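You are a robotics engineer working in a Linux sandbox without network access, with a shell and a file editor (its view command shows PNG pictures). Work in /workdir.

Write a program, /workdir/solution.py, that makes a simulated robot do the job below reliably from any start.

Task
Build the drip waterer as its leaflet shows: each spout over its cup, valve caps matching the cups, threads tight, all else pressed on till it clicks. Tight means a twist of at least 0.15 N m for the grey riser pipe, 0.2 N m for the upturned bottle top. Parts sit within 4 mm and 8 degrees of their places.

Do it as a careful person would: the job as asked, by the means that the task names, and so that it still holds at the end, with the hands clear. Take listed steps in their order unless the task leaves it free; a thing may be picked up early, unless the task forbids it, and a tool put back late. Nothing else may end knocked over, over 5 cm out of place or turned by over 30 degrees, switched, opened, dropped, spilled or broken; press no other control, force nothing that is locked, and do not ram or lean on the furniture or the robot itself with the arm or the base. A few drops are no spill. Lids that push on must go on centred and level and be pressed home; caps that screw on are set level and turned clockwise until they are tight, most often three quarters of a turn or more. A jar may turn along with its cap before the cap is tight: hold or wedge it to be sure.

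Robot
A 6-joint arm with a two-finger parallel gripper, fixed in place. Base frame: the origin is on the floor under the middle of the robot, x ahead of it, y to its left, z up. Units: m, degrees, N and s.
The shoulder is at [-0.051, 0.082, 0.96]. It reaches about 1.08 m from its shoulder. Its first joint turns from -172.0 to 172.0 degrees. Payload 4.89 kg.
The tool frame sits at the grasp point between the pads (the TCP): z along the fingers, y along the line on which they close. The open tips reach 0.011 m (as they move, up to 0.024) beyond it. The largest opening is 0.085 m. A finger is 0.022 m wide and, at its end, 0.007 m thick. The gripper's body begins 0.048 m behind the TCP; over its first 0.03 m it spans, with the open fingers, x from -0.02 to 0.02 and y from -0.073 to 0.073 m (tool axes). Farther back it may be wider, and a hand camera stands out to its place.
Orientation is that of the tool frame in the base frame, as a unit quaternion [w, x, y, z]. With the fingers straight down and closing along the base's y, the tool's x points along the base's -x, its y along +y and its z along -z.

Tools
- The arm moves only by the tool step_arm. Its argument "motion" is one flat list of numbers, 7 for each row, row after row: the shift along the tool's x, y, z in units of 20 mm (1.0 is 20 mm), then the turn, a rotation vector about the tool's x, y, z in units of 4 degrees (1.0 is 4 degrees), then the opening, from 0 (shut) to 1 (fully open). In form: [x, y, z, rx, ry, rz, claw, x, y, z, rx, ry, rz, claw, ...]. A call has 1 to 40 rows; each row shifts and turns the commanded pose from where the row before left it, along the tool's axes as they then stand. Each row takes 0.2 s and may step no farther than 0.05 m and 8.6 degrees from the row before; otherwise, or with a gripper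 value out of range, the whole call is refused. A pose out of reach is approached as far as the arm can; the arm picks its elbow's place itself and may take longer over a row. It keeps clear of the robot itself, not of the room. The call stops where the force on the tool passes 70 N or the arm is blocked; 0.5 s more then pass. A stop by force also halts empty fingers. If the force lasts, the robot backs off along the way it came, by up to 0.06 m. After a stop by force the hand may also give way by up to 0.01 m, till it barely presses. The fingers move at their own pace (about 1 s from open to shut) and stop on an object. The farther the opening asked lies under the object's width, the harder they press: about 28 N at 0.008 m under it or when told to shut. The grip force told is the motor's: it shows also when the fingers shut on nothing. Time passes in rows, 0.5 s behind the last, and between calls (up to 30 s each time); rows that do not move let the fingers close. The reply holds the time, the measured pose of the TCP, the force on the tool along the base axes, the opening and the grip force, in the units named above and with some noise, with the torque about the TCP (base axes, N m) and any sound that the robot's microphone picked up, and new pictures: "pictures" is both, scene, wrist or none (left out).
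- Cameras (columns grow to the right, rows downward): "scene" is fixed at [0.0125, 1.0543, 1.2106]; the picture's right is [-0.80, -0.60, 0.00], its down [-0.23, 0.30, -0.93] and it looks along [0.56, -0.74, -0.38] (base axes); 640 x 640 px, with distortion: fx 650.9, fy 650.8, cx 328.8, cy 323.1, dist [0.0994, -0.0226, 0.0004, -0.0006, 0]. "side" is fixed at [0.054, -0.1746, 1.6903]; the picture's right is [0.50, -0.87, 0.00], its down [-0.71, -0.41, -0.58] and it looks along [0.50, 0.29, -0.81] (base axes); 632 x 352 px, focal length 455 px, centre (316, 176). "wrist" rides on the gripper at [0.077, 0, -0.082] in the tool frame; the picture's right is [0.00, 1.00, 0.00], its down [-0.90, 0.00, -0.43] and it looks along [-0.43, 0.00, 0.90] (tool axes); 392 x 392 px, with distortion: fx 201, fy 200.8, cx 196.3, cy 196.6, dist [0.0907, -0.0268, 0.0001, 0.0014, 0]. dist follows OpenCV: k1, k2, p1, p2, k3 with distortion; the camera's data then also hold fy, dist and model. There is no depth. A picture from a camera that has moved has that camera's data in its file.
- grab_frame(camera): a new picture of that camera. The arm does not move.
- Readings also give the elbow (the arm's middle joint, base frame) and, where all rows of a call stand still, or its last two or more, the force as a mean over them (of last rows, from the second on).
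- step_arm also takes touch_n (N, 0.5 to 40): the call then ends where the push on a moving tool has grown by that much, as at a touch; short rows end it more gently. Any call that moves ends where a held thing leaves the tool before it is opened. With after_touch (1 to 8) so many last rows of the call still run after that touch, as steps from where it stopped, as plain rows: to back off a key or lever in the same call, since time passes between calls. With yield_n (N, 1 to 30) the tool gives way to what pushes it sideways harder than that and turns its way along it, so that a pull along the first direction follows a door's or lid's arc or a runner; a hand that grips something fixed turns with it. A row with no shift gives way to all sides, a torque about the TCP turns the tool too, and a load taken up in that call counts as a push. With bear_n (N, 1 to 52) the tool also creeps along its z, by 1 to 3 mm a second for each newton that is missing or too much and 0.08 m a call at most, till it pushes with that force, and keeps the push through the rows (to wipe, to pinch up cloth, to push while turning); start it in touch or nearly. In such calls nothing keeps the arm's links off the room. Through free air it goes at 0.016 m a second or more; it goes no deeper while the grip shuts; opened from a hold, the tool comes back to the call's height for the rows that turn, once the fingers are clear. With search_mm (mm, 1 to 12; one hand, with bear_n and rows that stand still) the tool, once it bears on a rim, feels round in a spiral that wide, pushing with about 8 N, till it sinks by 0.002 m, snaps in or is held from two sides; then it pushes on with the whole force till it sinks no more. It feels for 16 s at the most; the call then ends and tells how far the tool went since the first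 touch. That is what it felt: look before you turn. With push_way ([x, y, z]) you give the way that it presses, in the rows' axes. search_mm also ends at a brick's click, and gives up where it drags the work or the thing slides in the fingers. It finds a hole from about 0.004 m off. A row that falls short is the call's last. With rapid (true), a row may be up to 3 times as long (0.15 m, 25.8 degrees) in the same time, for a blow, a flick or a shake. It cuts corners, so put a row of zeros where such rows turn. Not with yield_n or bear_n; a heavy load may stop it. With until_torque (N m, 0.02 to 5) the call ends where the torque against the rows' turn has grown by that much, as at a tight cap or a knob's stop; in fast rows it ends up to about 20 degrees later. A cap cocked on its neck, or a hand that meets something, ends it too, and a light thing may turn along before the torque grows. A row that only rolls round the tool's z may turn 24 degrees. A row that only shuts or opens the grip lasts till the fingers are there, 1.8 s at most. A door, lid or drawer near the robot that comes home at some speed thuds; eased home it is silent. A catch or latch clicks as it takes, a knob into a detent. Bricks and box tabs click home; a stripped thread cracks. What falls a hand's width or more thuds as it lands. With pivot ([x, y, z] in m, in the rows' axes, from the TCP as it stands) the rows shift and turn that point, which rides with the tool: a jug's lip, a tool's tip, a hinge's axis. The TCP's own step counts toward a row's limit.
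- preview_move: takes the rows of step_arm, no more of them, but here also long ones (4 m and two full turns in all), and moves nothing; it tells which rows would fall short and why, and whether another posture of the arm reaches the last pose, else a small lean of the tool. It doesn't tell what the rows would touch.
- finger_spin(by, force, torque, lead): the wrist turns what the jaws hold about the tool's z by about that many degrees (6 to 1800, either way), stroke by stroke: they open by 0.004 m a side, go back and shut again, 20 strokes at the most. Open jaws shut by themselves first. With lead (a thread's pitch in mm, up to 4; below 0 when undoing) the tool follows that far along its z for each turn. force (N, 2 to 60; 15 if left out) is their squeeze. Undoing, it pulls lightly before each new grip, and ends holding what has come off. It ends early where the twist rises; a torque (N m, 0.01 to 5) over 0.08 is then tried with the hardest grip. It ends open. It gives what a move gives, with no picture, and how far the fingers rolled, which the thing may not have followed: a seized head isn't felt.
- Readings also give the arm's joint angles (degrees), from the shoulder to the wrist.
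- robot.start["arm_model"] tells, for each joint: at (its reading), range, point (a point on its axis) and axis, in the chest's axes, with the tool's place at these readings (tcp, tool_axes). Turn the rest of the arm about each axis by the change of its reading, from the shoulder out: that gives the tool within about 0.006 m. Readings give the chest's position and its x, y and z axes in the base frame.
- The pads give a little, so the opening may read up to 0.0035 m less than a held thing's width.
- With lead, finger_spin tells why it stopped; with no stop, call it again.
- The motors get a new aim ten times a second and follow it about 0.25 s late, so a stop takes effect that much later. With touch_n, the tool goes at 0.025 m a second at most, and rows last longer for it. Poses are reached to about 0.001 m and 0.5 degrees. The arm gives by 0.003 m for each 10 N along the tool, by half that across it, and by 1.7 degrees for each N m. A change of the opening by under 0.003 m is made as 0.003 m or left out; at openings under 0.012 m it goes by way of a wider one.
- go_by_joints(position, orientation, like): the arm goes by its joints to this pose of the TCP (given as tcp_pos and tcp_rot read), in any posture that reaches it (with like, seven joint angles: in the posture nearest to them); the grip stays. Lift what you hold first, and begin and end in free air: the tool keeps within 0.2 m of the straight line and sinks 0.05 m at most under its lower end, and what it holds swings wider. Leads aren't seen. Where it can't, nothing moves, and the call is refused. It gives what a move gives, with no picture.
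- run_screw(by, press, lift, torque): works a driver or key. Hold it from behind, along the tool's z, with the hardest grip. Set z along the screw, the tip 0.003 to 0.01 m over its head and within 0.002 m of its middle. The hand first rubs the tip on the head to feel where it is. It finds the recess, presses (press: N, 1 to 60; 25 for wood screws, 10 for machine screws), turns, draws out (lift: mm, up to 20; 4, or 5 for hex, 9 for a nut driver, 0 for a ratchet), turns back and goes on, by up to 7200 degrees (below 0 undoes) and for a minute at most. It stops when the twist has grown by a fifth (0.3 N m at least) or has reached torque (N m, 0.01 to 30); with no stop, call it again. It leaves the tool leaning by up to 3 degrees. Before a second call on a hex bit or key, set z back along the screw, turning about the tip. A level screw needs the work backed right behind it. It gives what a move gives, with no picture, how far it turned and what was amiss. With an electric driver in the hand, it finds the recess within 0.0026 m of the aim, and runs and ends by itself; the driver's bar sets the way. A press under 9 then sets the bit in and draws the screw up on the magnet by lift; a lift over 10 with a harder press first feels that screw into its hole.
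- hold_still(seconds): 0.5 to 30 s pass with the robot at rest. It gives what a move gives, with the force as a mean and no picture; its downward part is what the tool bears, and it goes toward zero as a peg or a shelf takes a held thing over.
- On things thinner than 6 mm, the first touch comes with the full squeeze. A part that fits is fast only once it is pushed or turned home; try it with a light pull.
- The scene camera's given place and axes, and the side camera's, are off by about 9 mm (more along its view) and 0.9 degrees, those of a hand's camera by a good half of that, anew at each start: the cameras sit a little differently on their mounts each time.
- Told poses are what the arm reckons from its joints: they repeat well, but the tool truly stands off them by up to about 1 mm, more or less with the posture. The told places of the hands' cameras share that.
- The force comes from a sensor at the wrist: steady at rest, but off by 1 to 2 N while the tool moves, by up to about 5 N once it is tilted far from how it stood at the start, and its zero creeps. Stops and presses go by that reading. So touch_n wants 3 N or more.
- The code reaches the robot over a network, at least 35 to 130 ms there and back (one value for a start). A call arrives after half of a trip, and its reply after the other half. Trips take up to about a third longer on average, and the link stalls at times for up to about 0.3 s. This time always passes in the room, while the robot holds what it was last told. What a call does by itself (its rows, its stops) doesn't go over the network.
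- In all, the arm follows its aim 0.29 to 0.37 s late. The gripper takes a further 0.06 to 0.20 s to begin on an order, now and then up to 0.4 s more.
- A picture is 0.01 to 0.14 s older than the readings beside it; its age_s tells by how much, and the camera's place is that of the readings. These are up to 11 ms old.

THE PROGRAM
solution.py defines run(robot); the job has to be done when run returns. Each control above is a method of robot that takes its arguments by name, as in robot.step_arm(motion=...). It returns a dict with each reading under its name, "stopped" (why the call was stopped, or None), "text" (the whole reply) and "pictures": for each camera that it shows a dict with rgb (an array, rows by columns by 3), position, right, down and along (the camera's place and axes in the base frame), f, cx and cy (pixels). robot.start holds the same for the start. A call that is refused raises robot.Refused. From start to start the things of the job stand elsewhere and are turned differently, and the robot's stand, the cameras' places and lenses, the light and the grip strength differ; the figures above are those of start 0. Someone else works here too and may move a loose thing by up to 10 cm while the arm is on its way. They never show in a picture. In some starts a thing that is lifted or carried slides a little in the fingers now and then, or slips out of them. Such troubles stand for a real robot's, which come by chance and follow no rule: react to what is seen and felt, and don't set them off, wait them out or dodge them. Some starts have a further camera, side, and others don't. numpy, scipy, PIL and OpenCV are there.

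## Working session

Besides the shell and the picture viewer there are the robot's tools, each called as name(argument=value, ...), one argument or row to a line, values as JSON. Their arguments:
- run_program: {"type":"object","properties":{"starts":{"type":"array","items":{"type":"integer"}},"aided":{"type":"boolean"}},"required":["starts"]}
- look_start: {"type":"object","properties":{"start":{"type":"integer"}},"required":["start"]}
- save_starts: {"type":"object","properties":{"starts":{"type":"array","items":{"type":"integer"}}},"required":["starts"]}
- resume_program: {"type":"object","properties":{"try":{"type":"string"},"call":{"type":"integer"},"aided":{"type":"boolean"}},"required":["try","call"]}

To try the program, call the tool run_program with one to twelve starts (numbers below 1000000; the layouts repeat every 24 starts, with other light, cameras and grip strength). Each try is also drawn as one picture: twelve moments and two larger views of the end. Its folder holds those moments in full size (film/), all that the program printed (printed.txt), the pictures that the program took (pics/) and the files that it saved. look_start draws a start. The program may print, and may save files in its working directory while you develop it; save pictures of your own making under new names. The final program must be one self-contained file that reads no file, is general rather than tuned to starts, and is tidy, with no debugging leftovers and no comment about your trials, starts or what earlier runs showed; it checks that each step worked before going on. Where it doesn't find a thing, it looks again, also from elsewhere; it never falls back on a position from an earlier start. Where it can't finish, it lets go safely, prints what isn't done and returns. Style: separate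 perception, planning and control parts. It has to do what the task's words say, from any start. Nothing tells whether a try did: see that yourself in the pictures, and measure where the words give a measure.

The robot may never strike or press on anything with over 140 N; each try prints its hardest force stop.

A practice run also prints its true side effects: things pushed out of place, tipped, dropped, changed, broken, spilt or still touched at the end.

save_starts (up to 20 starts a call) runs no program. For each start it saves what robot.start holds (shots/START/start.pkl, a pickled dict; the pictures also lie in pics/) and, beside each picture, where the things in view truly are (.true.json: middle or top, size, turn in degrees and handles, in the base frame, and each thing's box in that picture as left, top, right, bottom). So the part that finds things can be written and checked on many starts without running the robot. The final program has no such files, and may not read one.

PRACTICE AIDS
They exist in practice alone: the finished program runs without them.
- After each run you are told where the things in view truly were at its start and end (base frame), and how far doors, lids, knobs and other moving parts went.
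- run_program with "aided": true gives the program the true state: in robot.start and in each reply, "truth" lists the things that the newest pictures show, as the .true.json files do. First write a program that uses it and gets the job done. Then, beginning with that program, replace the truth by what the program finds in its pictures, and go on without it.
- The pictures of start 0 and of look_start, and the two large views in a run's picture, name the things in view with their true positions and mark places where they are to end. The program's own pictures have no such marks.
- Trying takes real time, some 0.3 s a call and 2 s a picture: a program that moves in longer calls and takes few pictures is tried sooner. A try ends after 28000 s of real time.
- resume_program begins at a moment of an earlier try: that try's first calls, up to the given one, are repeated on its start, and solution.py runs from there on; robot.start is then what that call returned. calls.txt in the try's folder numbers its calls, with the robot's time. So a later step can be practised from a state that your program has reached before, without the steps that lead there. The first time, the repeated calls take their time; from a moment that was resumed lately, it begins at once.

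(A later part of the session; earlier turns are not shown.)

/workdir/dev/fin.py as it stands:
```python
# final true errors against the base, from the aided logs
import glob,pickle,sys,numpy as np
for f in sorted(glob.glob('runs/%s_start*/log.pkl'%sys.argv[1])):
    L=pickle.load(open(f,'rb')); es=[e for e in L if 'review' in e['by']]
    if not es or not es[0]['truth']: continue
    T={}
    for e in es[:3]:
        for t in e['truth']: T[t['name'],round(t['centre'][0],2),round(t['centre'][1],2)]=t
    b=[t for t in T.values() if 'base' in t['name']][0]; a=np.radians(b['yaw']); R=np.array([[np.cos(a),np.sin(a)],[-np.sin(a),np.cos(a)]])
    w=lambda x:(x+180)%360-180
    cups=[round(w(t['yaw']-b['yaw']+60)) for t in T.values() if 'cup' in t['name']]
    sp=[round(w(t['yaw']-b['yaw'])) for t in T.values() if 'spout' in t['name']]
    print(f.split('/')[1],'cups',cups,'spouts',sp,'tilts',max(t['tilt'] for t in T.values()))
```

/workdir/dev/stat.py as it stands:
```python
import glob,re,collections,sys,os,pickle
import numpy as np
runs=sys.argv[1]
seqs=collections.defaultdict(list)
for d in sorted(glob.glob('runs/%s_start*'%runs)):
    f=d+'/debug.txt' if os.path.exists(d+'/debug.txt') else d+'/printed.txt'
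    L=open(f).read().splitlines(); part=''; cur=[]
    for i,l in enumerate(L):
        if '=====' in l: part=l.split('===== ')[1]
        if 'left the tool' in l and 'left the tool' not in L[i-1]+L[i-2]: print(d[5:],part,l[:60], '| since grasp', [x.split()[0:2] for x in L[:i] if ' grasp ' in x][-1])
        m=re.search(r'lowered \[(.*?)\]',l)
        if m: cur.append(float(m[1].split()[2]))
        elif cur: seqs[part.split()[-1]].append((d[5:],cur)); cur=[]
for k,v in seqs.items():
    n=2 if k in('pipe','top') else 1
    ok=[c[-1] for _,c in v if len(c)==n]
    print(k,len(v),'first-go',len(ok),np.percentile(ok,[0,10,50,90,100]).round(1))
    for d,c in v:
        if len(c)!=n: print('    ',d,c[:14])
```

```bash
cd /workdir; cat dev/r1.sh dev/sh.sh; dev/r1.sh 028 108 | cut -c1-260 | head -150
```

```text
#!/bin/bash
# first round only
dev/sh.sh $1 $2 | awk '/^review/{n++} n<1' | grep -v "searched for\|PREVIEW\|stops so far: [0-9]*, the hardest at [0-9]* N$" | cut -c1-${3:-165}
#!/bin/bash
# brief of a run: troubles and odd lines
for d in /workdir/runs/$1_start${2:-*}; do echo "## $(basename $d)"; python3 - $d <<'P'
import sys,re
import os
L=open(sys.argv[1]+('/debug.txt' if os.path.exists(sys.argv[1]+'/debug.txt') else '/printed.txt')).read().splitlines(); part=''
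for l in L:
    if '=====' in l: part=l.split('===== ')[1]; continue
    show=not l.startswith('  ') or 'PREVIEW' in l or 'searched' in l or 'borne' in l or 'pushed 40' in l or 'NOTE' in l
    if 'TEXT' in l and not re.search(r'TEXT (heard: snap$|stopped in row \d+: the torque)',l): show=True
    m=re.search(r'ERR \[(.*?)\] tilt (\d+)/(\d+)( yaw (.*))?',l)
    if m and 'survey' not in l and (max(abs(float(x)) for x in m[1].split())>2 or abs(int(m[2])-int(m[3]))>3 or abs(float(m[5] or 0))>4): show=True
    if 'check ' in l and 'None' in l: show=True
    m=re.search(r'confirm .*? (\d\.\d+) moved',l)
    if m and float(m[1])<0.48: show=True
    if show and not l.startswith('    ') and not l.startswith('  File'): print(part[:9].ljust(9),l[:200])
P
done
## 028_start108
red valve   381s #230 pushed 40 [0.7609 0.3328 0.8089] ['snap']
blue valv   494s #293 pushed 40 [0.7524 0.1839 0.8086] ['snap']
red cup's red cup's spout: it does not slide onto its seat
red cup's   835s #482 confirm red cup's spout 0.18 moved [ 0.0095  0.0096 -0.009 ] ERR [33.2  0.2 70. ] tilt 0/100 yaw -132.1
red cup's   856s #491 confirm red cup's spout 0.41 moved [ 0.0071 -0.0092  0.0029] ERR [ 20.3 -10.   29.8] tilt 136/100 yaw -19.3
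red cup's   889s #494 check red cup's spout [0. 0. 0.] ERR [ 20.3 -10.   29.8] tilt 136/100 yaw -19.3
red cup's red cup's spout: the fingers did not get hold of it
red cup's   913s #507 confirm red cup's spout 0.41 moved [-0.0005 -0.005  -0.0014] ERR [ 21.1 -11.5  30.1] tilt 132/100 yaw -18.2
red cup's   949s #534 elsewhere red cup's spout 0.33 ERR [150.4 243.8  -3.2] tilt 56/100 yaw 115.4
red cup's   976s #543 confirm red cup's spout 0.12 moved [ 0.0036  0.0009 -0.0081] ERR [152.9 244.1 -11. ] tilt 56/100 yaw 117.2
red cup's   1010s #546 check red cup's spout [0. 0. 0.] ERR [ 21.1 -11.5  30.1] tilt 132/100 yaw -18.2
red cup's red cup's spout: the fingers did not get hold of it
yellow cu   1135s #606 pushed 40 [0.7264 0.258  0.8278] ['snap']
blue cup'   1287s #690 pushed 40 [0.7096 0.1722 0.8143] ['snap']
blue cup'   1292s #693 check blue cup's spout [0. 0. 0.] ERR [-0.4 -6.5 -1.4] tilt 0/0 yaw 12.5
white cup   1307s #702 confirm white cup's spout 0.41 moved [ 0.0017  0.0064 -0.0007] ERR [21.1 -8.2 27.7] tilt 135/100 yaw -19.0
white cup   1340s #705 check white cup's spout [0. 0. 0.] ERR [21.1 -8.2 27.7] tilt 135/100 yaw -19.0
white cup white cup's spout: the fingers did not get hold of it
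white cup   1362s #718 confirm white cup's spout 0.41 moved [-0.0023 -0.001  -0.0006] ERR [ 21.6 -11.   27.5] tilt 135/100 yaw -21.5
white cup   1396s #721 check white cup's spout [0. 0. 0.] ERR [ 21.6 -11.   27.5] tilt 135/100 yaw -21.5
white cup white cup's spout: the fingers did not get hold of it
white cup   1418s #734 confirm white cup's spout 0.41 moved [ 0.     -0.0001  0.0006] ERR [20.7 -9.8 28.2] tilt 134/100 yaw -22.8
white cup   1454s #761 elsewhere white cup's spout 0.39 ERR [143.6 252.4  19.6] tilt 47/100 yaw 2.3
white cup   1478s #770 confirm white cup's spout 0.21 moved [ 0.0013 -0.0029 -0.0068] ERR [145.7 253.7  17.7] tilt 44/100 yaw 4.9
white cup   1512s #773 check white cup's spout [0. 0. 0.] ERR [20.7 -9.8 28.2] tilt 134/100 yaw -22.8
white cup white cup's spout: the fingers did not get hold of it
white cup   1534s #786 confirm white cup's spout 0.41 moved [-0.0002 -0.0008  0.0016] ERR [ 20.2 -12.1  29.3] tilt 136/100 yaw -23.9
white cup   1568s #789 check white cup's spout [0. 0. 0.] ERR [ 20.2 -12.1  29.3] tilt 136/100 yaw -23.9
white cup white cup's spout: the fingers did not get hold of it
white cup   1590s #802 confirm white cup's spout 0.41 moved [-0.0008 -0.0005  0.0016] ERR [ -0.9  -5.7 -37.5] tilt 136/0 yaw 110.9
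white cup   1624s #805 check white cup's spout None NONE
white cup white cup's spout: it is no longer where it was
white cup   1624s #806 TEXT out of reach, approached as far as the arm can: row 3 (row 3: joint 3 at its end (1 is at the shoulder); short by 0.01 m and 0.0 degrees)
lid         2088s #999 TEXT stopped in row 12: the held thing left the tool; the commanded pose is now the measured one
lid       lid: it slipped out of the fingers
lid         2105s #1009 confirm lid 0.01 moved [0.0019 0.0038 0.    ] 
white cup   2190s #1058 confirm white cup's spout 0.43 moved [0.0052 0.013  0.0027] ERR [  1.5  -0.2 -37. ] tilt 145/0 yaw 109.6
white cup   2226s #1085 elsewhere white cup's spout 0.42 ERR [154.8 260.9  14.2] tilt 52/100 yaw 15.7
white cup   2250s #1094 confirm white cup's spout 0.24 moved [-0.0105  0.0037 -0.0033] ERR [158.8 260.6   3.9] tilt 63/100 yaw 35.8
white cup   2285s #1097 check white cup's spout [0. 0. 0.] ERR [  1.5  -0.2 -37. ] tilt 145/0 yaw 109.6
white cup white cup's spout: the fingers did not get hold of it
white cup   2307s #1110 confirm white cup's spout 0.34 moved [ 0.0023 -0.022   0.0032] ERR [  1.   -8.  -31.1] tilt 133/0 yaw 121.5
white cup   2328s #1119 confirm white cup's spout 0.31 moved [ 0.0007  0.0039 -0.0102] ERR [ 32.  -16.5 -25.3] tilt 136/0 yaw 87.0
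white cup white cup's spout: there is no way to take it
white cup   2362s #1129 confirm white cup's spout 0.39 moved [-0.0093  0.0046  0.0027] ERR [-12.9 -14.5 -26.4] tilt 146/0 yaw 93.0
white cup   2402s #1140 confirm white cup's spout 0.58 moved [-0.0031  0.002  -0.0002] ERR [-1.8  0.2  0.2] tilt 100/100 yaw -151.5
white cup white cup's spout: there is no way to take it
white cup   2402s #1141 TEXT out of reach, approached as far as the arm can: row 4 (row 4: joint 3 at its end (1 is at the shoulder); short by 0.006 m and 0.0 degree
white cup   2446s #1152 confirm white cup's spout 0.59 moved [0.0005 0.0001 0.0001] ERR [-1.7  0.2  0.2] tilt 100/100 yaw -151.2
white cup   2482s #1179 elsewhere white cup's spout 0.46 ERR [-78.  -67.3 -51.8] tilt 25/0 yaw -82.6
white cup   2512s #1188 confirm white cup's spout 0.34 moved [ 0.0029 -0.0008 -0.0017] ERR [-75.7 -66.7 -55.3] tilt 27/0 yaw -78.9
white cup white cup's spout: there is no way to take it
white cup   2557s #1200 confirm white cup's spout 0.57 moved [-0.     -0.0001 -0.0003] ERR [-1.8  0.1  0.1] tilt 99/100 yaw -151.1
white cup white cup's spout: there is no way to take it
white cup   2557s #1201 TEXT out of reach, approached as far as the arm can: row 4 (row 4: joint 3 at its end (1 is at the shoulder); short by 0.006 m and 0.0 degree
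```

```bash
cd /workdir; wc -l src/*; python dev/stat.py '028'; python dev/fin.py '028'
```

```text
   202 src/a2_shapes.py
   104 src/a_geometry.py
   145 src/b_models.py
   106 src/c_arm.py
   180 src/d_view.py
   259 src/e_perceive.py
   271 src/e_scene.py
   343 src/f_plan.py
    86 src/g_control.py
   368 src/h_skills.py
   179 src/i_job.py
  2243 total
028_start108 lid   2088s #999 TEXT stopped in row 12: the held thing left the | since grasp ['2080s', '#991']
028_start99 riser pipe   832s #509 TEXT stopped in row 5: the held thing left the t | since grasp ['825s', '#501']
cup 48 first-go 48 [-0.8 -0.2  0.4  0.9  1.3]
cap 60 first-go 60 [-1.8  0.7  1.6  2.1  2.8]
spout 52 first-go 40 [0.1 0.6 1.3 1.9 3.2]
     028_start102 [12.1, 14.4, 14.4, 2.4]
     028_start107 [15.2, 15.3, 15.3, 2.5]
     028_start108 [19.5, 12.4, 19.0, 19.2, 12.8, 19.2, 19.2, 13.3, 14.5]
     028_start108 [15.3, 14.5, 15.4, 19.1, 12.1, 19.0, 19.3, 12.8, 14.5, 18.9, 9.1, 19.1, 19.1, 10.5]
     028_start108 [19.0, 12.2, 18.9, 19.2, 11.5, 18.8, 19.1, 12.7, 14.0, 18.9, 9.5, 18.9, 19.1, 10.8]
     028_start108 [21.5, 24.5, 3.5]
     028_start108 [16.5, 16.4, 14.2, 13.9, 14.4, 13.9, 14.2, 14.0, 14.0]
     028_start108 [13.7, 13.7, 14.0, 13.8, 14.1, 13.9, 13.9, 13.9, 14.0, 3.3]
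     028_start112 [15.1, 15.4, 15.7, 15.2, 15.7, 15.6, 15.4, 15.8, 15.5]
     028_start112 [15.6, 15.3, 15.6, 14.4, 15.6, 15.4, 15.3, 15.4, 15.4, 5.0]
     028_start116 [11.6, 24.3, 1.1]
     028_start96 [11.1, 14.1, 1.5]
pipe 14 first-go 12 [5.9 6.1 6.2 6.5 7.9]
     028_start116 [-1.0]
     028_start96 [0.5]
strainer 13 first-go 12 [-1.2 -0.6  0.4  0.7  1.5]
     028_start115 [19.9, 24.6, -0.2]
top 14 first-go 10 [ 9.6  9.7  9.8 10.  10.1]
     028_start102 [0.1]
     028_start102 [29.4, 12.6, 9.8]
     028_start108 [29.1, 12.2, 12.1, 9.6]
     028_start110 [0.3]
lid 12 first-go 12 [0.2 0.4 1.1 1.8 1.9]
028_start100 cups [1, 0, -2, 0] spouts [0, -1, -1, 0] tilts 0
028_start102 cups [-2, 3, -3, 3] spouts [0, 1, 0, 2] tilts 0
028_start104 cups [0, -2, 0, 1] spouts [0, 0, -1, 0] tilts 0
028_start107 cups [1, -1, -2, 1] spouts [-2, -1, -1, -1] tilts 0
028_start108 cups [0, 2, 3, -2] spouts [-1, 136, 3, -13] tilts 100
028_start110 cups [-2, 3, -1, -1] spouts [1, 1, 1, 1] tilts 0
028_start112 cups [3, -1, 1, 0] spouts [1, 1, 0, 0] tilts 0
028_start115 cups [-1, -1, 0, 2] spouts [0, 1, 0, 0] tilts 0
028_start116 cups [1, 0, 0, -1] spouts [-1, -2, -1, 0] tilts 0
028_start119 cups [-1, 2, -1, -2] spouts [-2, 0, -1, 0] tilts 0
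028_start96 cups [2, -1, -2, -2] spouts [0, -1, 0, 0] tilts 0
028_start99 cups [0, -1, 2, 1] spouts [1, 1, -2, 1] tilts 0
```

```bash
cd /workdir; cat src/h_skills.py
```

```text
def probes(capture, reach=(0.006, 0.003)):
    """Offsets across and along the fingers' line whose captures cover an ellipse, the likeliest first."""
    grid = np.array([(i + j % 2 / 2, 0.866 * j) for i in range(-4, 5) for j in range(-3, 4)]) * 1.7 * capture
    spread = np.linalg.norm(grid / reach, axis=1)
    return grid[np.argsort(spread, kind="stable")][:(spread < 1).sum()]


class Hand:
    """Moves through the known scene and handles the parts, with a check on each step."""

    def __init__(self, arm, planner):
        self.arm, self.planner, self.scene = arm, planner, planner.scene
        self.part, self.hold, self.origin, self.width = None, None, None, 0.0

    def move(self, poses, **options):
        """Follows the poses and tells whether it got to their end. A lost part is reckoned to be straight below."""
        finished = self.arm.follow(poses, **options)
        part = self.part
        if part is not None:
            part.pose = self.arm.pose @ self.hold
            if self.arm.opening < 0.5 * self.width or "left the tool" in str(self.arm.reading["stopped"]):
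                part.pose = shift(*(part.centre - apply(self.origin, part.kind.centre))[:2]) @ self.origin
                self.part = None
                raise Trouble("it slipped out of the fingers")
        return finished

    def go(self, end, step=0.02):
        """A short straight move through free air."""
        if not self.move(line(self.arm.aim, end, step) + [end]):
            raise Trouble("the arm was stopped")

    def feel(self, end, force, step=0.0015):
        """A slow straight move; tells whether it ended at a touch."""
        return not self.move(line(self.arm.aim, end, step), touch_n=force)

    def space(self, opening):
        return Space(self.planner.obstacles(self.part), opening, self.part, self.hold)

    def travel(self, end, opening=None):
        """Goes to the pose by a clear way, if there is one."""
        low = self.part is not None and all(thing.pose is not None for thing in self.scene.things)
        floor = self.scene.level + (CARRY_HEIGHT if low else TRAVEL_HEIGHT)
        for path in itertools.islice(self.space(opening or self.arm.opening).routes(self.arm.aim, end, floor), 5):
            if self.arm.reaches(path):
                self.arm.asked = opening or self.arm.asked
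                if not self.move(path + [end]):
                    raise Trouble("the arm was stopped on its way")
                return True
        return False

    def reach_one_of(self, options, pose_of, tries=8):
        """Travels to the first of the options that there is a way to, and gives that option."""
        for option in itertools.islice(options, tries):
            if self.travel(*pose_of(option)):
                return option
        raise Trouble("the arm finds no way there")

    def close_on(self, part, tool, width):
        """Goes in along the fingers and shuts them on the part."""
        self.go(tool @ shift(z=min((inverse(tool) @ self.arm.aim)[2, 3], 0)))
        blocked = self.feel(tool, 8, step=0.005)
        self.width = 0.0 if blocked else self.arm.grip(0)
        if abs(self.width - width) > 0.002 + 0.04 * width:
            part.missed.append(tool)
            raise Trouble("the fingers met something" if blocked else "the fingers did not get hold of it")
        self.part, self.hold, self.origin, part.in_vain = part, inverse(tool) @ part.pose, part.pose, 0

    def lift(self):
        """Raises the held part till it is well clear of what it stood on or in."""
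        space, poses = self.space(self.width), [raised(self.arm.aim, share * LIFT) for share in (0.5, 0.67, 0.83, 1)]
        self.go(next((pose for pose in poses if space.hand_gaps(pose).min(initial=1) > 0.012), poses[-1]), step=0.01)

    def release(self, opening=None):
        self.arm.grip(opening or self.width + RELEASE)
        self.part = None

    def back_off(self):
        self.go(self.arm.aim @ shift(z=-BACK_OFF), step=0.012)

    def drag(self, thing, tool, width, way):
        """Takes hold of a large thing and slides it over the table."""
        self.close_on(thing, tool, width)
        self.part = None
        self.feel(shift(*way) @ tool, 35, step=0.003)
        thing.pose = shift(*(self.arm.pose - tool)[:2, 3]) @ thing.pose
        self.release()
        self.back_off()

    def down(self):
        """The way down in the tool's axes."""
        return [float(v) for v in -self.arm.aim[2, :3]]

    def touch_down(self, tool, joint):
        """Lowers the held part towards that pose till it touches, and gives the height at which it did."""
        self.go(raised(tool, self.arm.aim[2, 3] - tool[2, 3]), step=0.01)
        self.feel(raised(tool, -0.003), joint.force, step=0.001)
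        DEBUG("lowered", ((self.arm.pose - tool)[:3, 3] * 1000).round(1), self.arm.reading["ft_force"])
        return self.arm.pose[2, 3] - tool[2, 3]

    def rise(self, height):
        self.go(raised(self.arm.aim, height), step=0.01)

    def lower(self, tool, joint, tries):
        """Lowers the held part onto its seat, trying round about where it meets a rim; tells whether it slid on.

        A touch beside the seat tells how far the part has slid in the fingers. It comes first at a thread, which
        takes its part in by little, and else only after a miss.
        """
        if joint.fixing != "screw":
            if self.touch_down(tool, joint) < joint.play:
                return True
            self.rise(joint.entry + 0.002)
        sideways = unit(tool[:3, 1] * [1, 1, 0])
        slide = np.clip(self.touch_down(shift(*joint.rim * sideways) @ tool, joint) - joint.entry, -0.003, 0.02)
        if joint.fixing == "screw" or slide > 0.002:
            self.hold, tool = inverse(raised(tool, slide)) @ tool @ self.hold, raised(tool, slide)
        for across, aside in probes(joint.capture)[:tries]:
            self.rise(tool[2, 3] + joint.entry + 0.005 - self.arm.aim[2, 3])
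            if self.touch_down(shift(*across * np.cross(sideways, Z) + aside * sideways) @ tool, joint) < joint.play:
                return True
        return False

    def push_home(self):
        """Pushes down ever harder until there is a click; tells whether there was one."""
        for force in (22, 40):
            if not self.arm.clicked:
                self.feel(raised(self.arm.aim, -0.008 - 0.0003 * force), force)
                DEBUG("pushed", force, self.arm.pose[:3, 3].round(4), self.arm.sounds)
        if not self.arm.clicked:
            self.move([self.arm.aim] * 8, bear_n=52, push_way=self.down())
            DEBUG("borne", self.arm.pose[:3, 3].round(4), self.arm.sounds, self.arm.reading["ft_force"])
            self.move([self.arm.aim] * 5, bear_n=2, push_way=self.down())
        return self.arm.clicked

    def press(self, part):
        """Presses the part home with the shut fingertips; tells whether it clicked."""
        self.arm.grip(0)
        self.arm.sounds.clear()
        _, tool = self.reach_one_of(self.planner.pressings(part), lambda option: [raised(option[1], 0.012)])
        if not self.feel(raised(tool, -0.008), 5):
            raise Trouble("it is not there to be pressed")
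        DEBUG("top", ((self.arm.pose - tool)[:3, 3] * 1000).round(1))
        clicked = self.push_home()
        self.go(raised(tool, 0.03), step=0.01)
        return clicked

    def screw(self, part, seat):
        """Turns the part clockwise, stroke by stroke, until it is tight; a cocked thread is undone and begun anew."""
        strokes, opening = self.planner.strokes(part)
        if len(strokes) < 4:
            raise Trouble("there is no room to turn it")
        self.reach_one_of([strokes[0]], lambda tool: [tool @ shift(z=-BACK_OFF), opening])
        if self.feel(strokes[0], 5, step=0.005):
            raise Trouble("the fingers met something")
        count = int(np.ceil(MOST_TURNING / STROKE_STEP / (len(strokes) - 1)))
        tight = any(self.stroke(part, strokes, opening) for _ in range(count))
        home = part.pose[2, 3] - seat[2, 3] < 0.004
        if tight and not home:
            for _ in range(count // 3):
                self.stroke(part, strokes[::-1], opening, undoing=True)
        self.back_off()
        if not (tight and home):
            raise Trouble("its thread is cocked" if tight else "it does not get tight")

    def twist(self, part):
        """The reading of the torque about the part's axis."""
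        lever = (self.arm.pose - part.pose)[:3, 3]
        return self.arm.reading["torque"][2] + np.cross(lever, self.arm.reading["ft_force"])[2]

    def stroke(self, part, tools, opening, undoing=False):
        """Grips the part at the first of the poses and turns it through them; tells whether it got tight."""
        def nearest():
            return int(np.argmin([gap(tool, self.arm.aim)[1] for tool in tools]))

        if nearest():
            self.move([*tools[nearest()::-1], tools[0]])
        unloaded, enough = self.twist(part), part.joint.torque + 0.05
        if abs(self.arm.grip(0) - part.kind.grips[0][1]) > 0.006:
            raise Trouble("the fingers did not get hold of it")
        start, most = self.arm.pose[2, 3], -np.inf
        for limit in [0.6] if undoing else [0.08, 0.1, 0.12, 0.14]:
            if most > unloaded + enough or nearest() > len(tools) - 3:
                break
            ahead = [raised(tool, self.arm.aim[2, 3] - tool[2, 3]) for tool in tools[nearest() + 1:]]
            stopped = not self.move(ahead, bear_n=2 if undoing else 5, push_way=self.down(), until_torque=limit)
            if stopped and not undoing:
                most = self.tighten(part, unloaded, (len(tools) - 1 - nearest()) * STROKE_STEP)
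        DEBUG("stroke", nearest(), "lean", round(angle_between(tools[0][:3, 2], -Z)), round((start - self.arm.pose[2, 3]) * 1000, 1), "over seat", round((part.pose - self.scene.goal(part))[2, 3] * 1000 - (start - self.arm.pose[2, 3]) * 1000, 1), round(unloaded, 2), self.arm.reading["torque"], self.arm.reading["ft_force"])
        part.pose = raised(part.pose, self.arm.pose[2, 3] - start)
        self.arm.grip(opening)
        DEBUG("twist", round(most - unloaded, 2), round(most - self.twist(part), 2))
        return most > max(unloaded, self.twist(part)) + enough

    def tighten(self, part, unloaded, room):
        """Turns on in small steps till the twist is well over the thread's need, or stays low; gives its highest."""
        axis, aim, twists = shift(*part.pose[:3, 3]), self.arm.aim, [0.0]
        for angle in range(2, room + 1, 2):
            self.move([axis @ turn(Z, -angle) @ inverse(axis) @ aim] * 2)
            twists.append(self.twist(part) - unloaded)
            if twists[-1] > part.joint.torque + 0.09 or (len(twists) > 6 and max(twists[-4:]) < 0.085):
                break
        DEBUG("twists", np.round(twists, 2))
        return unloaded + max(twists)


class Scout:
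    """Takes the camera to where it sees a thing, and keeps the scene up to date."""

    def __init__(self, hand):
        self.hand, self.arm, self.planner, self.scene = hand, hand.arm, hand.planner, hand.scene
        self.camera = Camera(self.arm.reading["pictures"]["wrist"])

    def look(self):
        return View(self.camera, self.arm.photograph(), self.arm.opening)

    def look_at(self, thing, target, distance, wishes):
        """A view of the target for each wish of (yaw, pitch) that can be met more or less."""
        views = []
        for wish in wishes:
            fresh = (tool for tool in self.planner.viewpoints(thing, target, distance, *wish)
                     if all(gap(tool, view.tool)[1] > 25 for view in views))
            if any(self.hand.travel(tool) for tool in itertools.islice(fresh, 8)):
                views.append(self.look())
        return views

    def look_from(self, tools):
        """Views from poses high over everything."""
        views = []
        for tool in tools:
            path = swing(self.arm.aim, tool)
            if path is not None and self.arm.reaches(path):
                self.hand.move(path + [tool])
                views.append(self.look())
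        return views

    def sweep(self, height, across=(0.3, 0.6)):
        """Views of the whole table, in rows along it."""
        (x0, y0), (x1, y1) = self.scene.low, self.scene.high
        views, space = [], self.hand.space(MAX_OPENING)
        for share in across:
            row = np.linspace(y0 + 0.12, y1 - 0.12, int((y1 - y0) / 0.7 / height))
            for y in row if self.arm.aim[1, 3] < row.mean() else row[::-1]:
                tools = (flat(*(1 - pull) * np.array([x0 + share * (x1 - x0), y]), self.scene.level + height + rise)
                         @ FLIP @ turn(Y, -3) for rise in (0, 0.14) for pull in (0, 0.08, 0.16))
                if any(space.gaps(tool).min() > 0.02 and self.hand.travel(tool) for tool in tools):
                    views.append(self.look())
        return views

    def find_table(self):
        self.arm.grip(MAX_OPENING)
        height = max(self.arm.aim[2, 3], SHOULDER[2] + 0.12)
        self.hand.go(raised(self.arm.aim, height - self.arm.aim[2, 3]))
        for bearings in ((60, 30, 0, -30), (-60, -15, 15, 45, 90)):
            views = self.look_from(flat(*SHOULDER[:2], height, bearing) @ shift(0.46) @ FLIP @ turn(Y, 5)
                                   for bearing in bearings)
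            if self.scene.find_table(views, np.arange(0.4, SHOULDER[2], 0.02)):
                return views
        raise Trouble("the table is not to be seen")

    def survey(self):
        """Finds the table and all things on it, and calibrates the camera's mount on the base."""
        scene, base = self.scene, self.scene.base
        views = self.find_table()
        for across in ((0.3, 0.6), (0.45, 0.8)):
            views += self.sweep(0.34, across)
            if scene.find_base(views):
                break
        else:
            raise Trouble("the base is not to be seen")
        scene.settle(scene.leaflet, scene.search(scene.leaflet, scene.plan_view(views, 0.006)))
        views += self.look_at(base, base.centre, 0.31, ((-110, 0), (-55, -15), (0, -30), (0, 15), (55, -15), (110, 0)))
        scene.calibrate(views)
        scene.find_things(views)
        for thing in scene.things:
            if thing.quality < thing.kind.sure:
                with contextlib.suppress(Trouble):
                    self.locate(thing)

    def inspect(self, thing, pose, upset=False):
        """Looks closely at where the thing is thought to be, and gives the best fit thereabouts with its views."""
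        centre, distance = apply(pose, thing.kind.centre), max(0.22, 0.1 + thing.kind.radius)
        views = self.look_at(thing, centre, distance, ((-70, -15), (70, -15), (0, 0)))
        row = self.scene.refine(thing, pose, views, upset)
        DEBUG("confirm", thing.name, round(row[0], 2), "moved", (row[1][:3, 3] - pose[:3, 3]).round(4), ERR(thing, row[1]))
        return row

    def search_plans(self, thing, views):
        """Maps to search in: round where the thing last was, then of the whole table, from new views as needed."""
        cell = 0.006 if thing.kind.radius > 0.1 else 0.003
        if thing.pose is not None:
            around = thing.centre
            yield self.scene.plan_view(views, cell, around, 0.15)
            yield self.scene.plan_view(self.look_at(thing, around, 0.36, ((0, 0), (-100, 0), (100, 0))), cell, around, 0.3)
        yield self.scene.plan_view(self.sweep(0.34), cell)
        yield self.scene.plan_view(self.sweep(0.2, (0.25, 0.55, 0.8)), cell)

    def sightings(self, thing):
        """Close looks at the places where the thing may be: first where it was, then wherever the pictures suggest."""
        scene, views, empty = self.scene, [], []
        if thing.pose is not None:
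            row = self.inspect(thing, thing.pose, thing.upset)
            views = row[2]
            yield row
        if scene.is_on_rack(thing):
            before = thing.pose
            with contextlib.suppress(Trouble):
                self.locate(scene.rack)
            if apart(SPOUT, before, thing.pose) > 0.002:
                yield self.inspect(thing, thing.pose, thing.upset)
        for plan in self.search_plans(thing, views):
            for _ in range(2):
                quality, pose, _ = scene.search(thing, plan, empty, upset=True)
                DEBUG("searched for", thing.name, round(quality, 2), None if pose is None else pose[:3, 2:].T.round(3).tolist())
                if quality < 0.2:
                    break
                row = self.inspect(thing, pose, upset=True)
                yield row
                nearby = scene.plan_view(row[2], plan.cell, apply(pose, thing.kind.centre), thing.kind.radius + 0.04)
                yield scene.search(thing, nearby, upset=True)
                empty.append(thing.kind.solids.moved(pose).grown(0.01))

    def locate(self, thing):
        """Finds the thing; where no sighting is sure, the best one has to do."""
        rows = []
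        for row in self.sightings(thing):
            if self.scene.settle(thing, row, thing.kind.sure):
                return
            rows.append(row)
        if not rows or not self.scene.settle(thing, max(rows, key=first), 0.3):
            thing.pose = None
            raise Trouble("it is not to be found")

    def look_elsewhere(self, part):
        """Searches the rest of the table for a part that can't be got hold of, for it may have been mistaken."""
        plan = self.scene.plan_view(self.sweep(0.34), 0.003)
        quality, pose, _ = self.scene.search(part, plan, [part.solids.grown(0.03)], upset=True)
        DEBUG("elsewhere", part.name, round(quality, 2), ERR(part, pose))
        if quality > 0.3:
            self.scene.settle(part, self.inspect(part, pose, upset=True), part.kind.sure)

    def still_there(self, thing, view):
        """The thing's pose as this view has it, or None if it is no longer where it was."""
        pose = self.scene.checked(thing, view)
        DEBUG("check", thing.name, None if pose is None else ((pose - thing.pose)[:3, 3] * 1000).round(1), ERR(thing, pose))
        return pose

    def sees_in_place(self, part):
        """Whether the part shows at its place, from here or else from close by. A cup's handle needs the latter."""
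        if not part.name.endswith("cup") and self.still_there(part, self.look()) is not None:
            return True
        return self.confirms(part, self.inspect(part, part.pose))

    def confirms(self, part, row):
        return row[0] > 0.25 and self.scene.is_seated(part, row[1])

    def review(self):
        """Looks the waterer over, and unmarks the parts that show to be out of their places."""
        scene, base = self.scene, self.scene.base
        views = self.look_at(base, base.centre + 0.05 * Z, 0.32, ((-90, -15), (0, -15), (90, -15)))
        scene.settle(base, scene.refine(base, base.pose, views))
        covered = [part.beneath for part in scene.parts if part.fixed]
        for part in scene.parts:
            near = scene.views_of(part, part.pose, views) if part.fixed and part.name not in covered else []
            if near and not self.confirms(part, scene.try_pose(part, part.pose, near)):
                DEBUG("doubt", part.name, round(scene.try_pose(part, part.pose, near)[0], 2))
                part.fixed = self.confirms(part, self.inspect(part, part.pose))
```

```bash
cd /workdir; cat src/i_job.py src/g_control.py
```

```text
# ======================================================================================
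# The job
# ======================================================================================

ROUNDS, ATTEMPTS = 2, 5
MOST_DRAG = 0.043


class Job:
    """Puts the parts on the base, one by one in the leaflet's order."""

    def __init__(self, robot):
        self.scene, self.arm = Scene(), Arm(robot)
        self.planner = Planner(self.scene)
        self.hand = Hand(self.arm, self.planner)
        self.scout = Scout(self.hand)
        self.doubted = np.eye(4)

    def make_room(self, origin):
        """Draws the base out from under the window sill if the riser is cramped there, but not far from where it was."""
        base = self.scene.base
        way = np.array([origin[0] - MOST_DRAG - base.centre[0], 0, 0])
        if self.scene.sill_gap < 0.07 and way[0] < -0.005:
            _, (tool, grasp) = self.hand.reach_one_of(
                self.planner.base_grips(), lambda option: [option[1][0] @ shift(z=-BACK_OFF), option[1][1].opening])
            seen = self.scout.still_there(base, self.scout.look()) is not None
            if seen:
                self.hand.drag(base, tool, grasp.width, way)
            self.scout.locate(base)
            DEBUG("dragged", base.centre - origin, self.scene.sill_gap, ERR(base, base.pose))
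            if not seen or base.centre[0] > origin[0] - MOST_DRAG + 0.01:
                raise Trouble("the base is still under the sill")

    def take(self, part, goal):
        """Picks the part up with a grasp that suits the goal. A last glance may call that off, once for each place."""
        _, grasp = self.hand.reach_one_of(
            self.planner.transfers(part, part.pose, goal),
            lambda option: [part.pose @ option[1].tool @ shift(z=-BACK_OFF), option[1].opening])
        DEBUG("grasp", grasp.key, grasp.bearing)
        pose = self.scout.still_there(part, self.scout.look())
        if pose is not None:
            part.pose = pose
        elif apart(part.kind, part.pose, self.doubted) > 0.003:
            self.doubted = part.pose
            raise Trouble("it is no longer where it was")
        self.hand.close_on(part, part.pose @ grasp.tool, grasp.width)
        SNAP(self.scout)
        part.clicked = False
        self.hand.lift()

    def set_down(self, part, goal, joint):
        """Brings the held part to a pose on the table, or on the base wherever that now is, and lowers it there."""
        hand, base = self.hand, self.scene.base
        place, hover = inverse(base.pose) @ goal, joint.entry + 0.014
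        for tries in (7, 14, 21):
            _, tool = hand.reach_one_of(self.planner.settings(part, goal, hand.hold, hand.width + RELEASE),
                                        lambda option: [raised(option[1], hover)])
            if joint is not ON_TABLE:
                seen = self.scout.still_there(base, self.scout.look())
                if seen is None and tries == 7:
                    self.scout.locate(base)
                    goal = base.pose @ place
                    continue
                tool = tool if seen is None else seen @ inverse(base.pose) @ tool
            if hand.lower(tool, joint, tries):
                return
            hand.rise(hover)
        raise Trouble("it does not slide onto its seat")

    def restand(self, part):
        """Moves the part to where it can be taken anew for its goal."""
        pose, joint = next(self.planner.stopovers(part), (None, None))
        if pose is None:
            raise Trouble("there is no way to take it")
        DEBUG("stopover", part.name, pose[:3, 2:].T.round(3).tolist())
        self.take(part, pose)
        self.set_down(part, pose, joint)
        self.hand.release()
        self.hand.back_off()
        self.scout.locate(part)

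    def fetch(self, part):
        """Gets the part into the hand. A spout that has left its rack is first set true, for it sticks as it clicks."""
        for other in self.planner.in_the_way(part):
            self.scout.locate(other)
            if next(self.planner.stopovers(other), None):
                self.restand(other)
        for turns in range(5):
            goal = self.scene.goal(part)
            askew = part.kind is SPOUT and not self.scene.is_on_rack(part) and gap(part.pose, goal)[1] > 3 * turns ** 0.5
            if is_handy(part, part.pose) and not askew and self.planner.transfer_cost(part, part.pose, goal) < np.inf:
                return self.take(part, goal)
            self.restand(part)
        raise Trouble("it can't be stood up")

    def choose_spout(self, part):
        """The spouts are all alike, so this one trades places with the loose one that should go next."""
        loose = [other for other in self.scene.parts if other.kind is SPOUT and not other.fixed and not other.clicked]
        if part in loose:
            part.trade_with(min(loose, key=lambda other: self.planner.spout_rank(other, self.scene.goal(part))))

    def install(self, part):
        hand, fixing = self.hand, part.joint.fixing
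        self.choose_spout(part)
        self.scout.locate(part)
        if part.in_vain % 3 == 2 and not self.scene.is_seated(part, part.pose):
            self.scout.look_elsewhere(part)
        if not self.scene.is_seated(part, part.pose) or fixing == "push" and not part.clicked:
            self.fetch(part)
            self.arm.sounds.clear()
            self.set_down(part, self.scene.goal(part), part.joint)
            part.clicked = hand.push_home() if fixing == "push" else self.arm.clicked
            hand.release()
            hand.back_off()
        if fixing == "press" and not part.clicked:
            part.clicked = hand.press(part)
        if fixing in ("press", "push") and not part.clicked:
            raise Trouble("it does not click")
        if fixing == "screw":
            hand.screw(part, self.scene.goal(part))
        part.pose = self.scene.goal(part)
        if not self.scout.sees_in_place(part):
            raise Trouble("it is not to be seen in its place")
        part.fixed = True

    def put_aside(self, part):
        """Lowers the held part onto a free spot of the table, or else onto whatever is beneath it."""
        hand = self.hand
        with contextlib.suppress(Trouble):
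            hand.lift()
            for pose in self.planner.resting_places(part):
                if next(self.planner.settings(part, pose, hand.hold, hand.width + RELEASE), None):
                    return self.set_down(part, pose, ON_TABLE)
        if hand.part is not None:
            hand.feel(raised(self.arm.aim, self.scene.level - part.centre[2]), ON_TABLE.force, step=0.004)

    def recover(self):
        """Frees the hand and draws it back."""
        with contextlib.suppress(Trouble):
            if self.hand.part is not None:
                self.put_aside(self.hand.part)
        with contextlib.suppress(Trouble):
            if self.arm.asked == 0 and self.arm.opening > 0.002:
                self.hand.release(self.arm.opening + RELEASE)
            self.hand.back_off()

    def attempt(self, name, step, part=None):
        """Tries a step till it works, a few times at most; tells whether it did."""
        for _ in range(ATTEMPTS):
            try:
                DEBUG("=====", name)
                step()
                return True
            except Exception as trouble:
                DEBUG(traceback.format_exc()) if not isinstance(trouble, Trouble) else None
                print(f"{name}: {trouble}")
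                if part is not None:
                    part.failures, part.in_vain = part.failures + 1, part.in_vain + 1
                self.recover()
        return False

    def run(self):
        parts = self.scene.parts
        if self.attempt("survey", self.scout.survey):
            self.attempt("making room", functools.partial(self.make_room, self.scene.base.centre))
            for _ in range(ROUNDS):
                for part in parts:
                    if not part.fixed and all(other.fixed for other in parts if other.name == part.beneath):
                        self.attempt(part.name, functools.partial(self.install, part), part)
                self.attempt("review", self.scout.review)
                if all(part.fixed for part in parts):
                    return print("The waterer is built.")
        print("Not done: " + ", ".join(part.name for part in parts if not part.fixed))


def run(robot):
    Job(robot).run()


# ======================================================================================
# Control
# ======================================================================================

LONGEST_ROW = (0.048, 8.4)


class Trouble(Exception):
    """A step did not work as planned; the job looks again and tries anew."""


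class Arm:
    """The robot's controls in terms of poses. It tracks the commanded pose, to which rows are relative."""

    def __init__(self, robot):
        self.robot, self.reading = robot, robot.start
        self.offsets = []
        self.note_offset(robot.start["pictures"]["wrist"])
        self.aim, self.asked, self.sounds = self.pose, MAX_OPENING, []

    def note_offset(self, picture):
        """The told place of the camera gives the tool's place more finely than its own reading."""
        tool = told_pose(picture) @ inverse(CAMERA_MOUNT)
        self.offsets.append(tool[:3, 3] - self.reading["tcp_pos"])

    @property
    def pose(self):
        w, x, y, z = self.reading["tcp_rot"]
        pose = shift(*(self.reading["tcp_pos"] + np.median(self.offsets, axis=0)))
        pose[:3, :3] = Rotation.from_quat([x, y, z, w]).as_matrix()
        return pose

    @property
    def opening(self):
        return float(np.clip(self.reading["opening"], 0, MAX_OPENING))

    @property
    def clicked(self):
        """Whether a click was heard since the sounds were cleared, and nothing came off after it."""
        return [sound for sound in self.sounds if sound in ("snap", "pop")][-1:] == ["snap"]

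    def rows(self, poses):
        steps = [inverse(a) @ b for a, b in zip([self.aim, *poses], poses)]
        return [float(v) for step in steps
                for v in (*step[:3, 3] / 0.02, *rotation_vector(step) / 4, self.asked / MAX_OPENING)]

    def send(self, poses, **options):
        """One call of at most 40 rows; tells whether it ran to its end."""
        try:
            self.reading = self.robot.step_arm(motion=self.rows(poses), **options)
        except self.robot.Refused as refusal:
            raise Trouble(f"the move was refused ({refusal})") from refusal
        text = self.reading["text"]
        self.sounds += [sound for line in text.splitlines() if line.startswith("heard")
                        for sound in ("snap", "pop", "thud", "crack") if sound in line]
        finished = not self.reading["stopped"] and "out of reach" not in text
        if not finished or "bear_n" in options:
            self.aim = self.pose
        else:
            self.aim = poses[-1] if options else blend(poses[-1], self.pose, 0.25)
        return finished

    def follow(self, poses, **options):
        poses = [pose for a, b in zip([self.aim, *poses], poses)
                 for pose in (line(a, b) if np.greater(gap(a, b), LONGEST_ROW).any() else [b])]
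        return all(self.send(poses[i:i + 40], **options) for i in range(0, len(poses), 40))

    def reaches(self, poses):
        """Asks the robot whether it can follow the poses without meeting itself."""
        sparse = poses[::-max(2, -(-len(poses) // 40))][::-1]
        try:
            return "fall short" not in self.robot.preview_move(motion=self.rows(sparse))["text"]
        except self.robot.Refused:
            return True

    def grip(self, opening):
        self.asked = float(np.clip(opening, 0, MAX_OPENING))
        self.send([self.aim])
        return self.opening

    def photograph(self):
        picture = self.robot.grab_frame(camera="wrist")["pictures"]["wrist"]
        self.note_offset(picture)
        return picture
```

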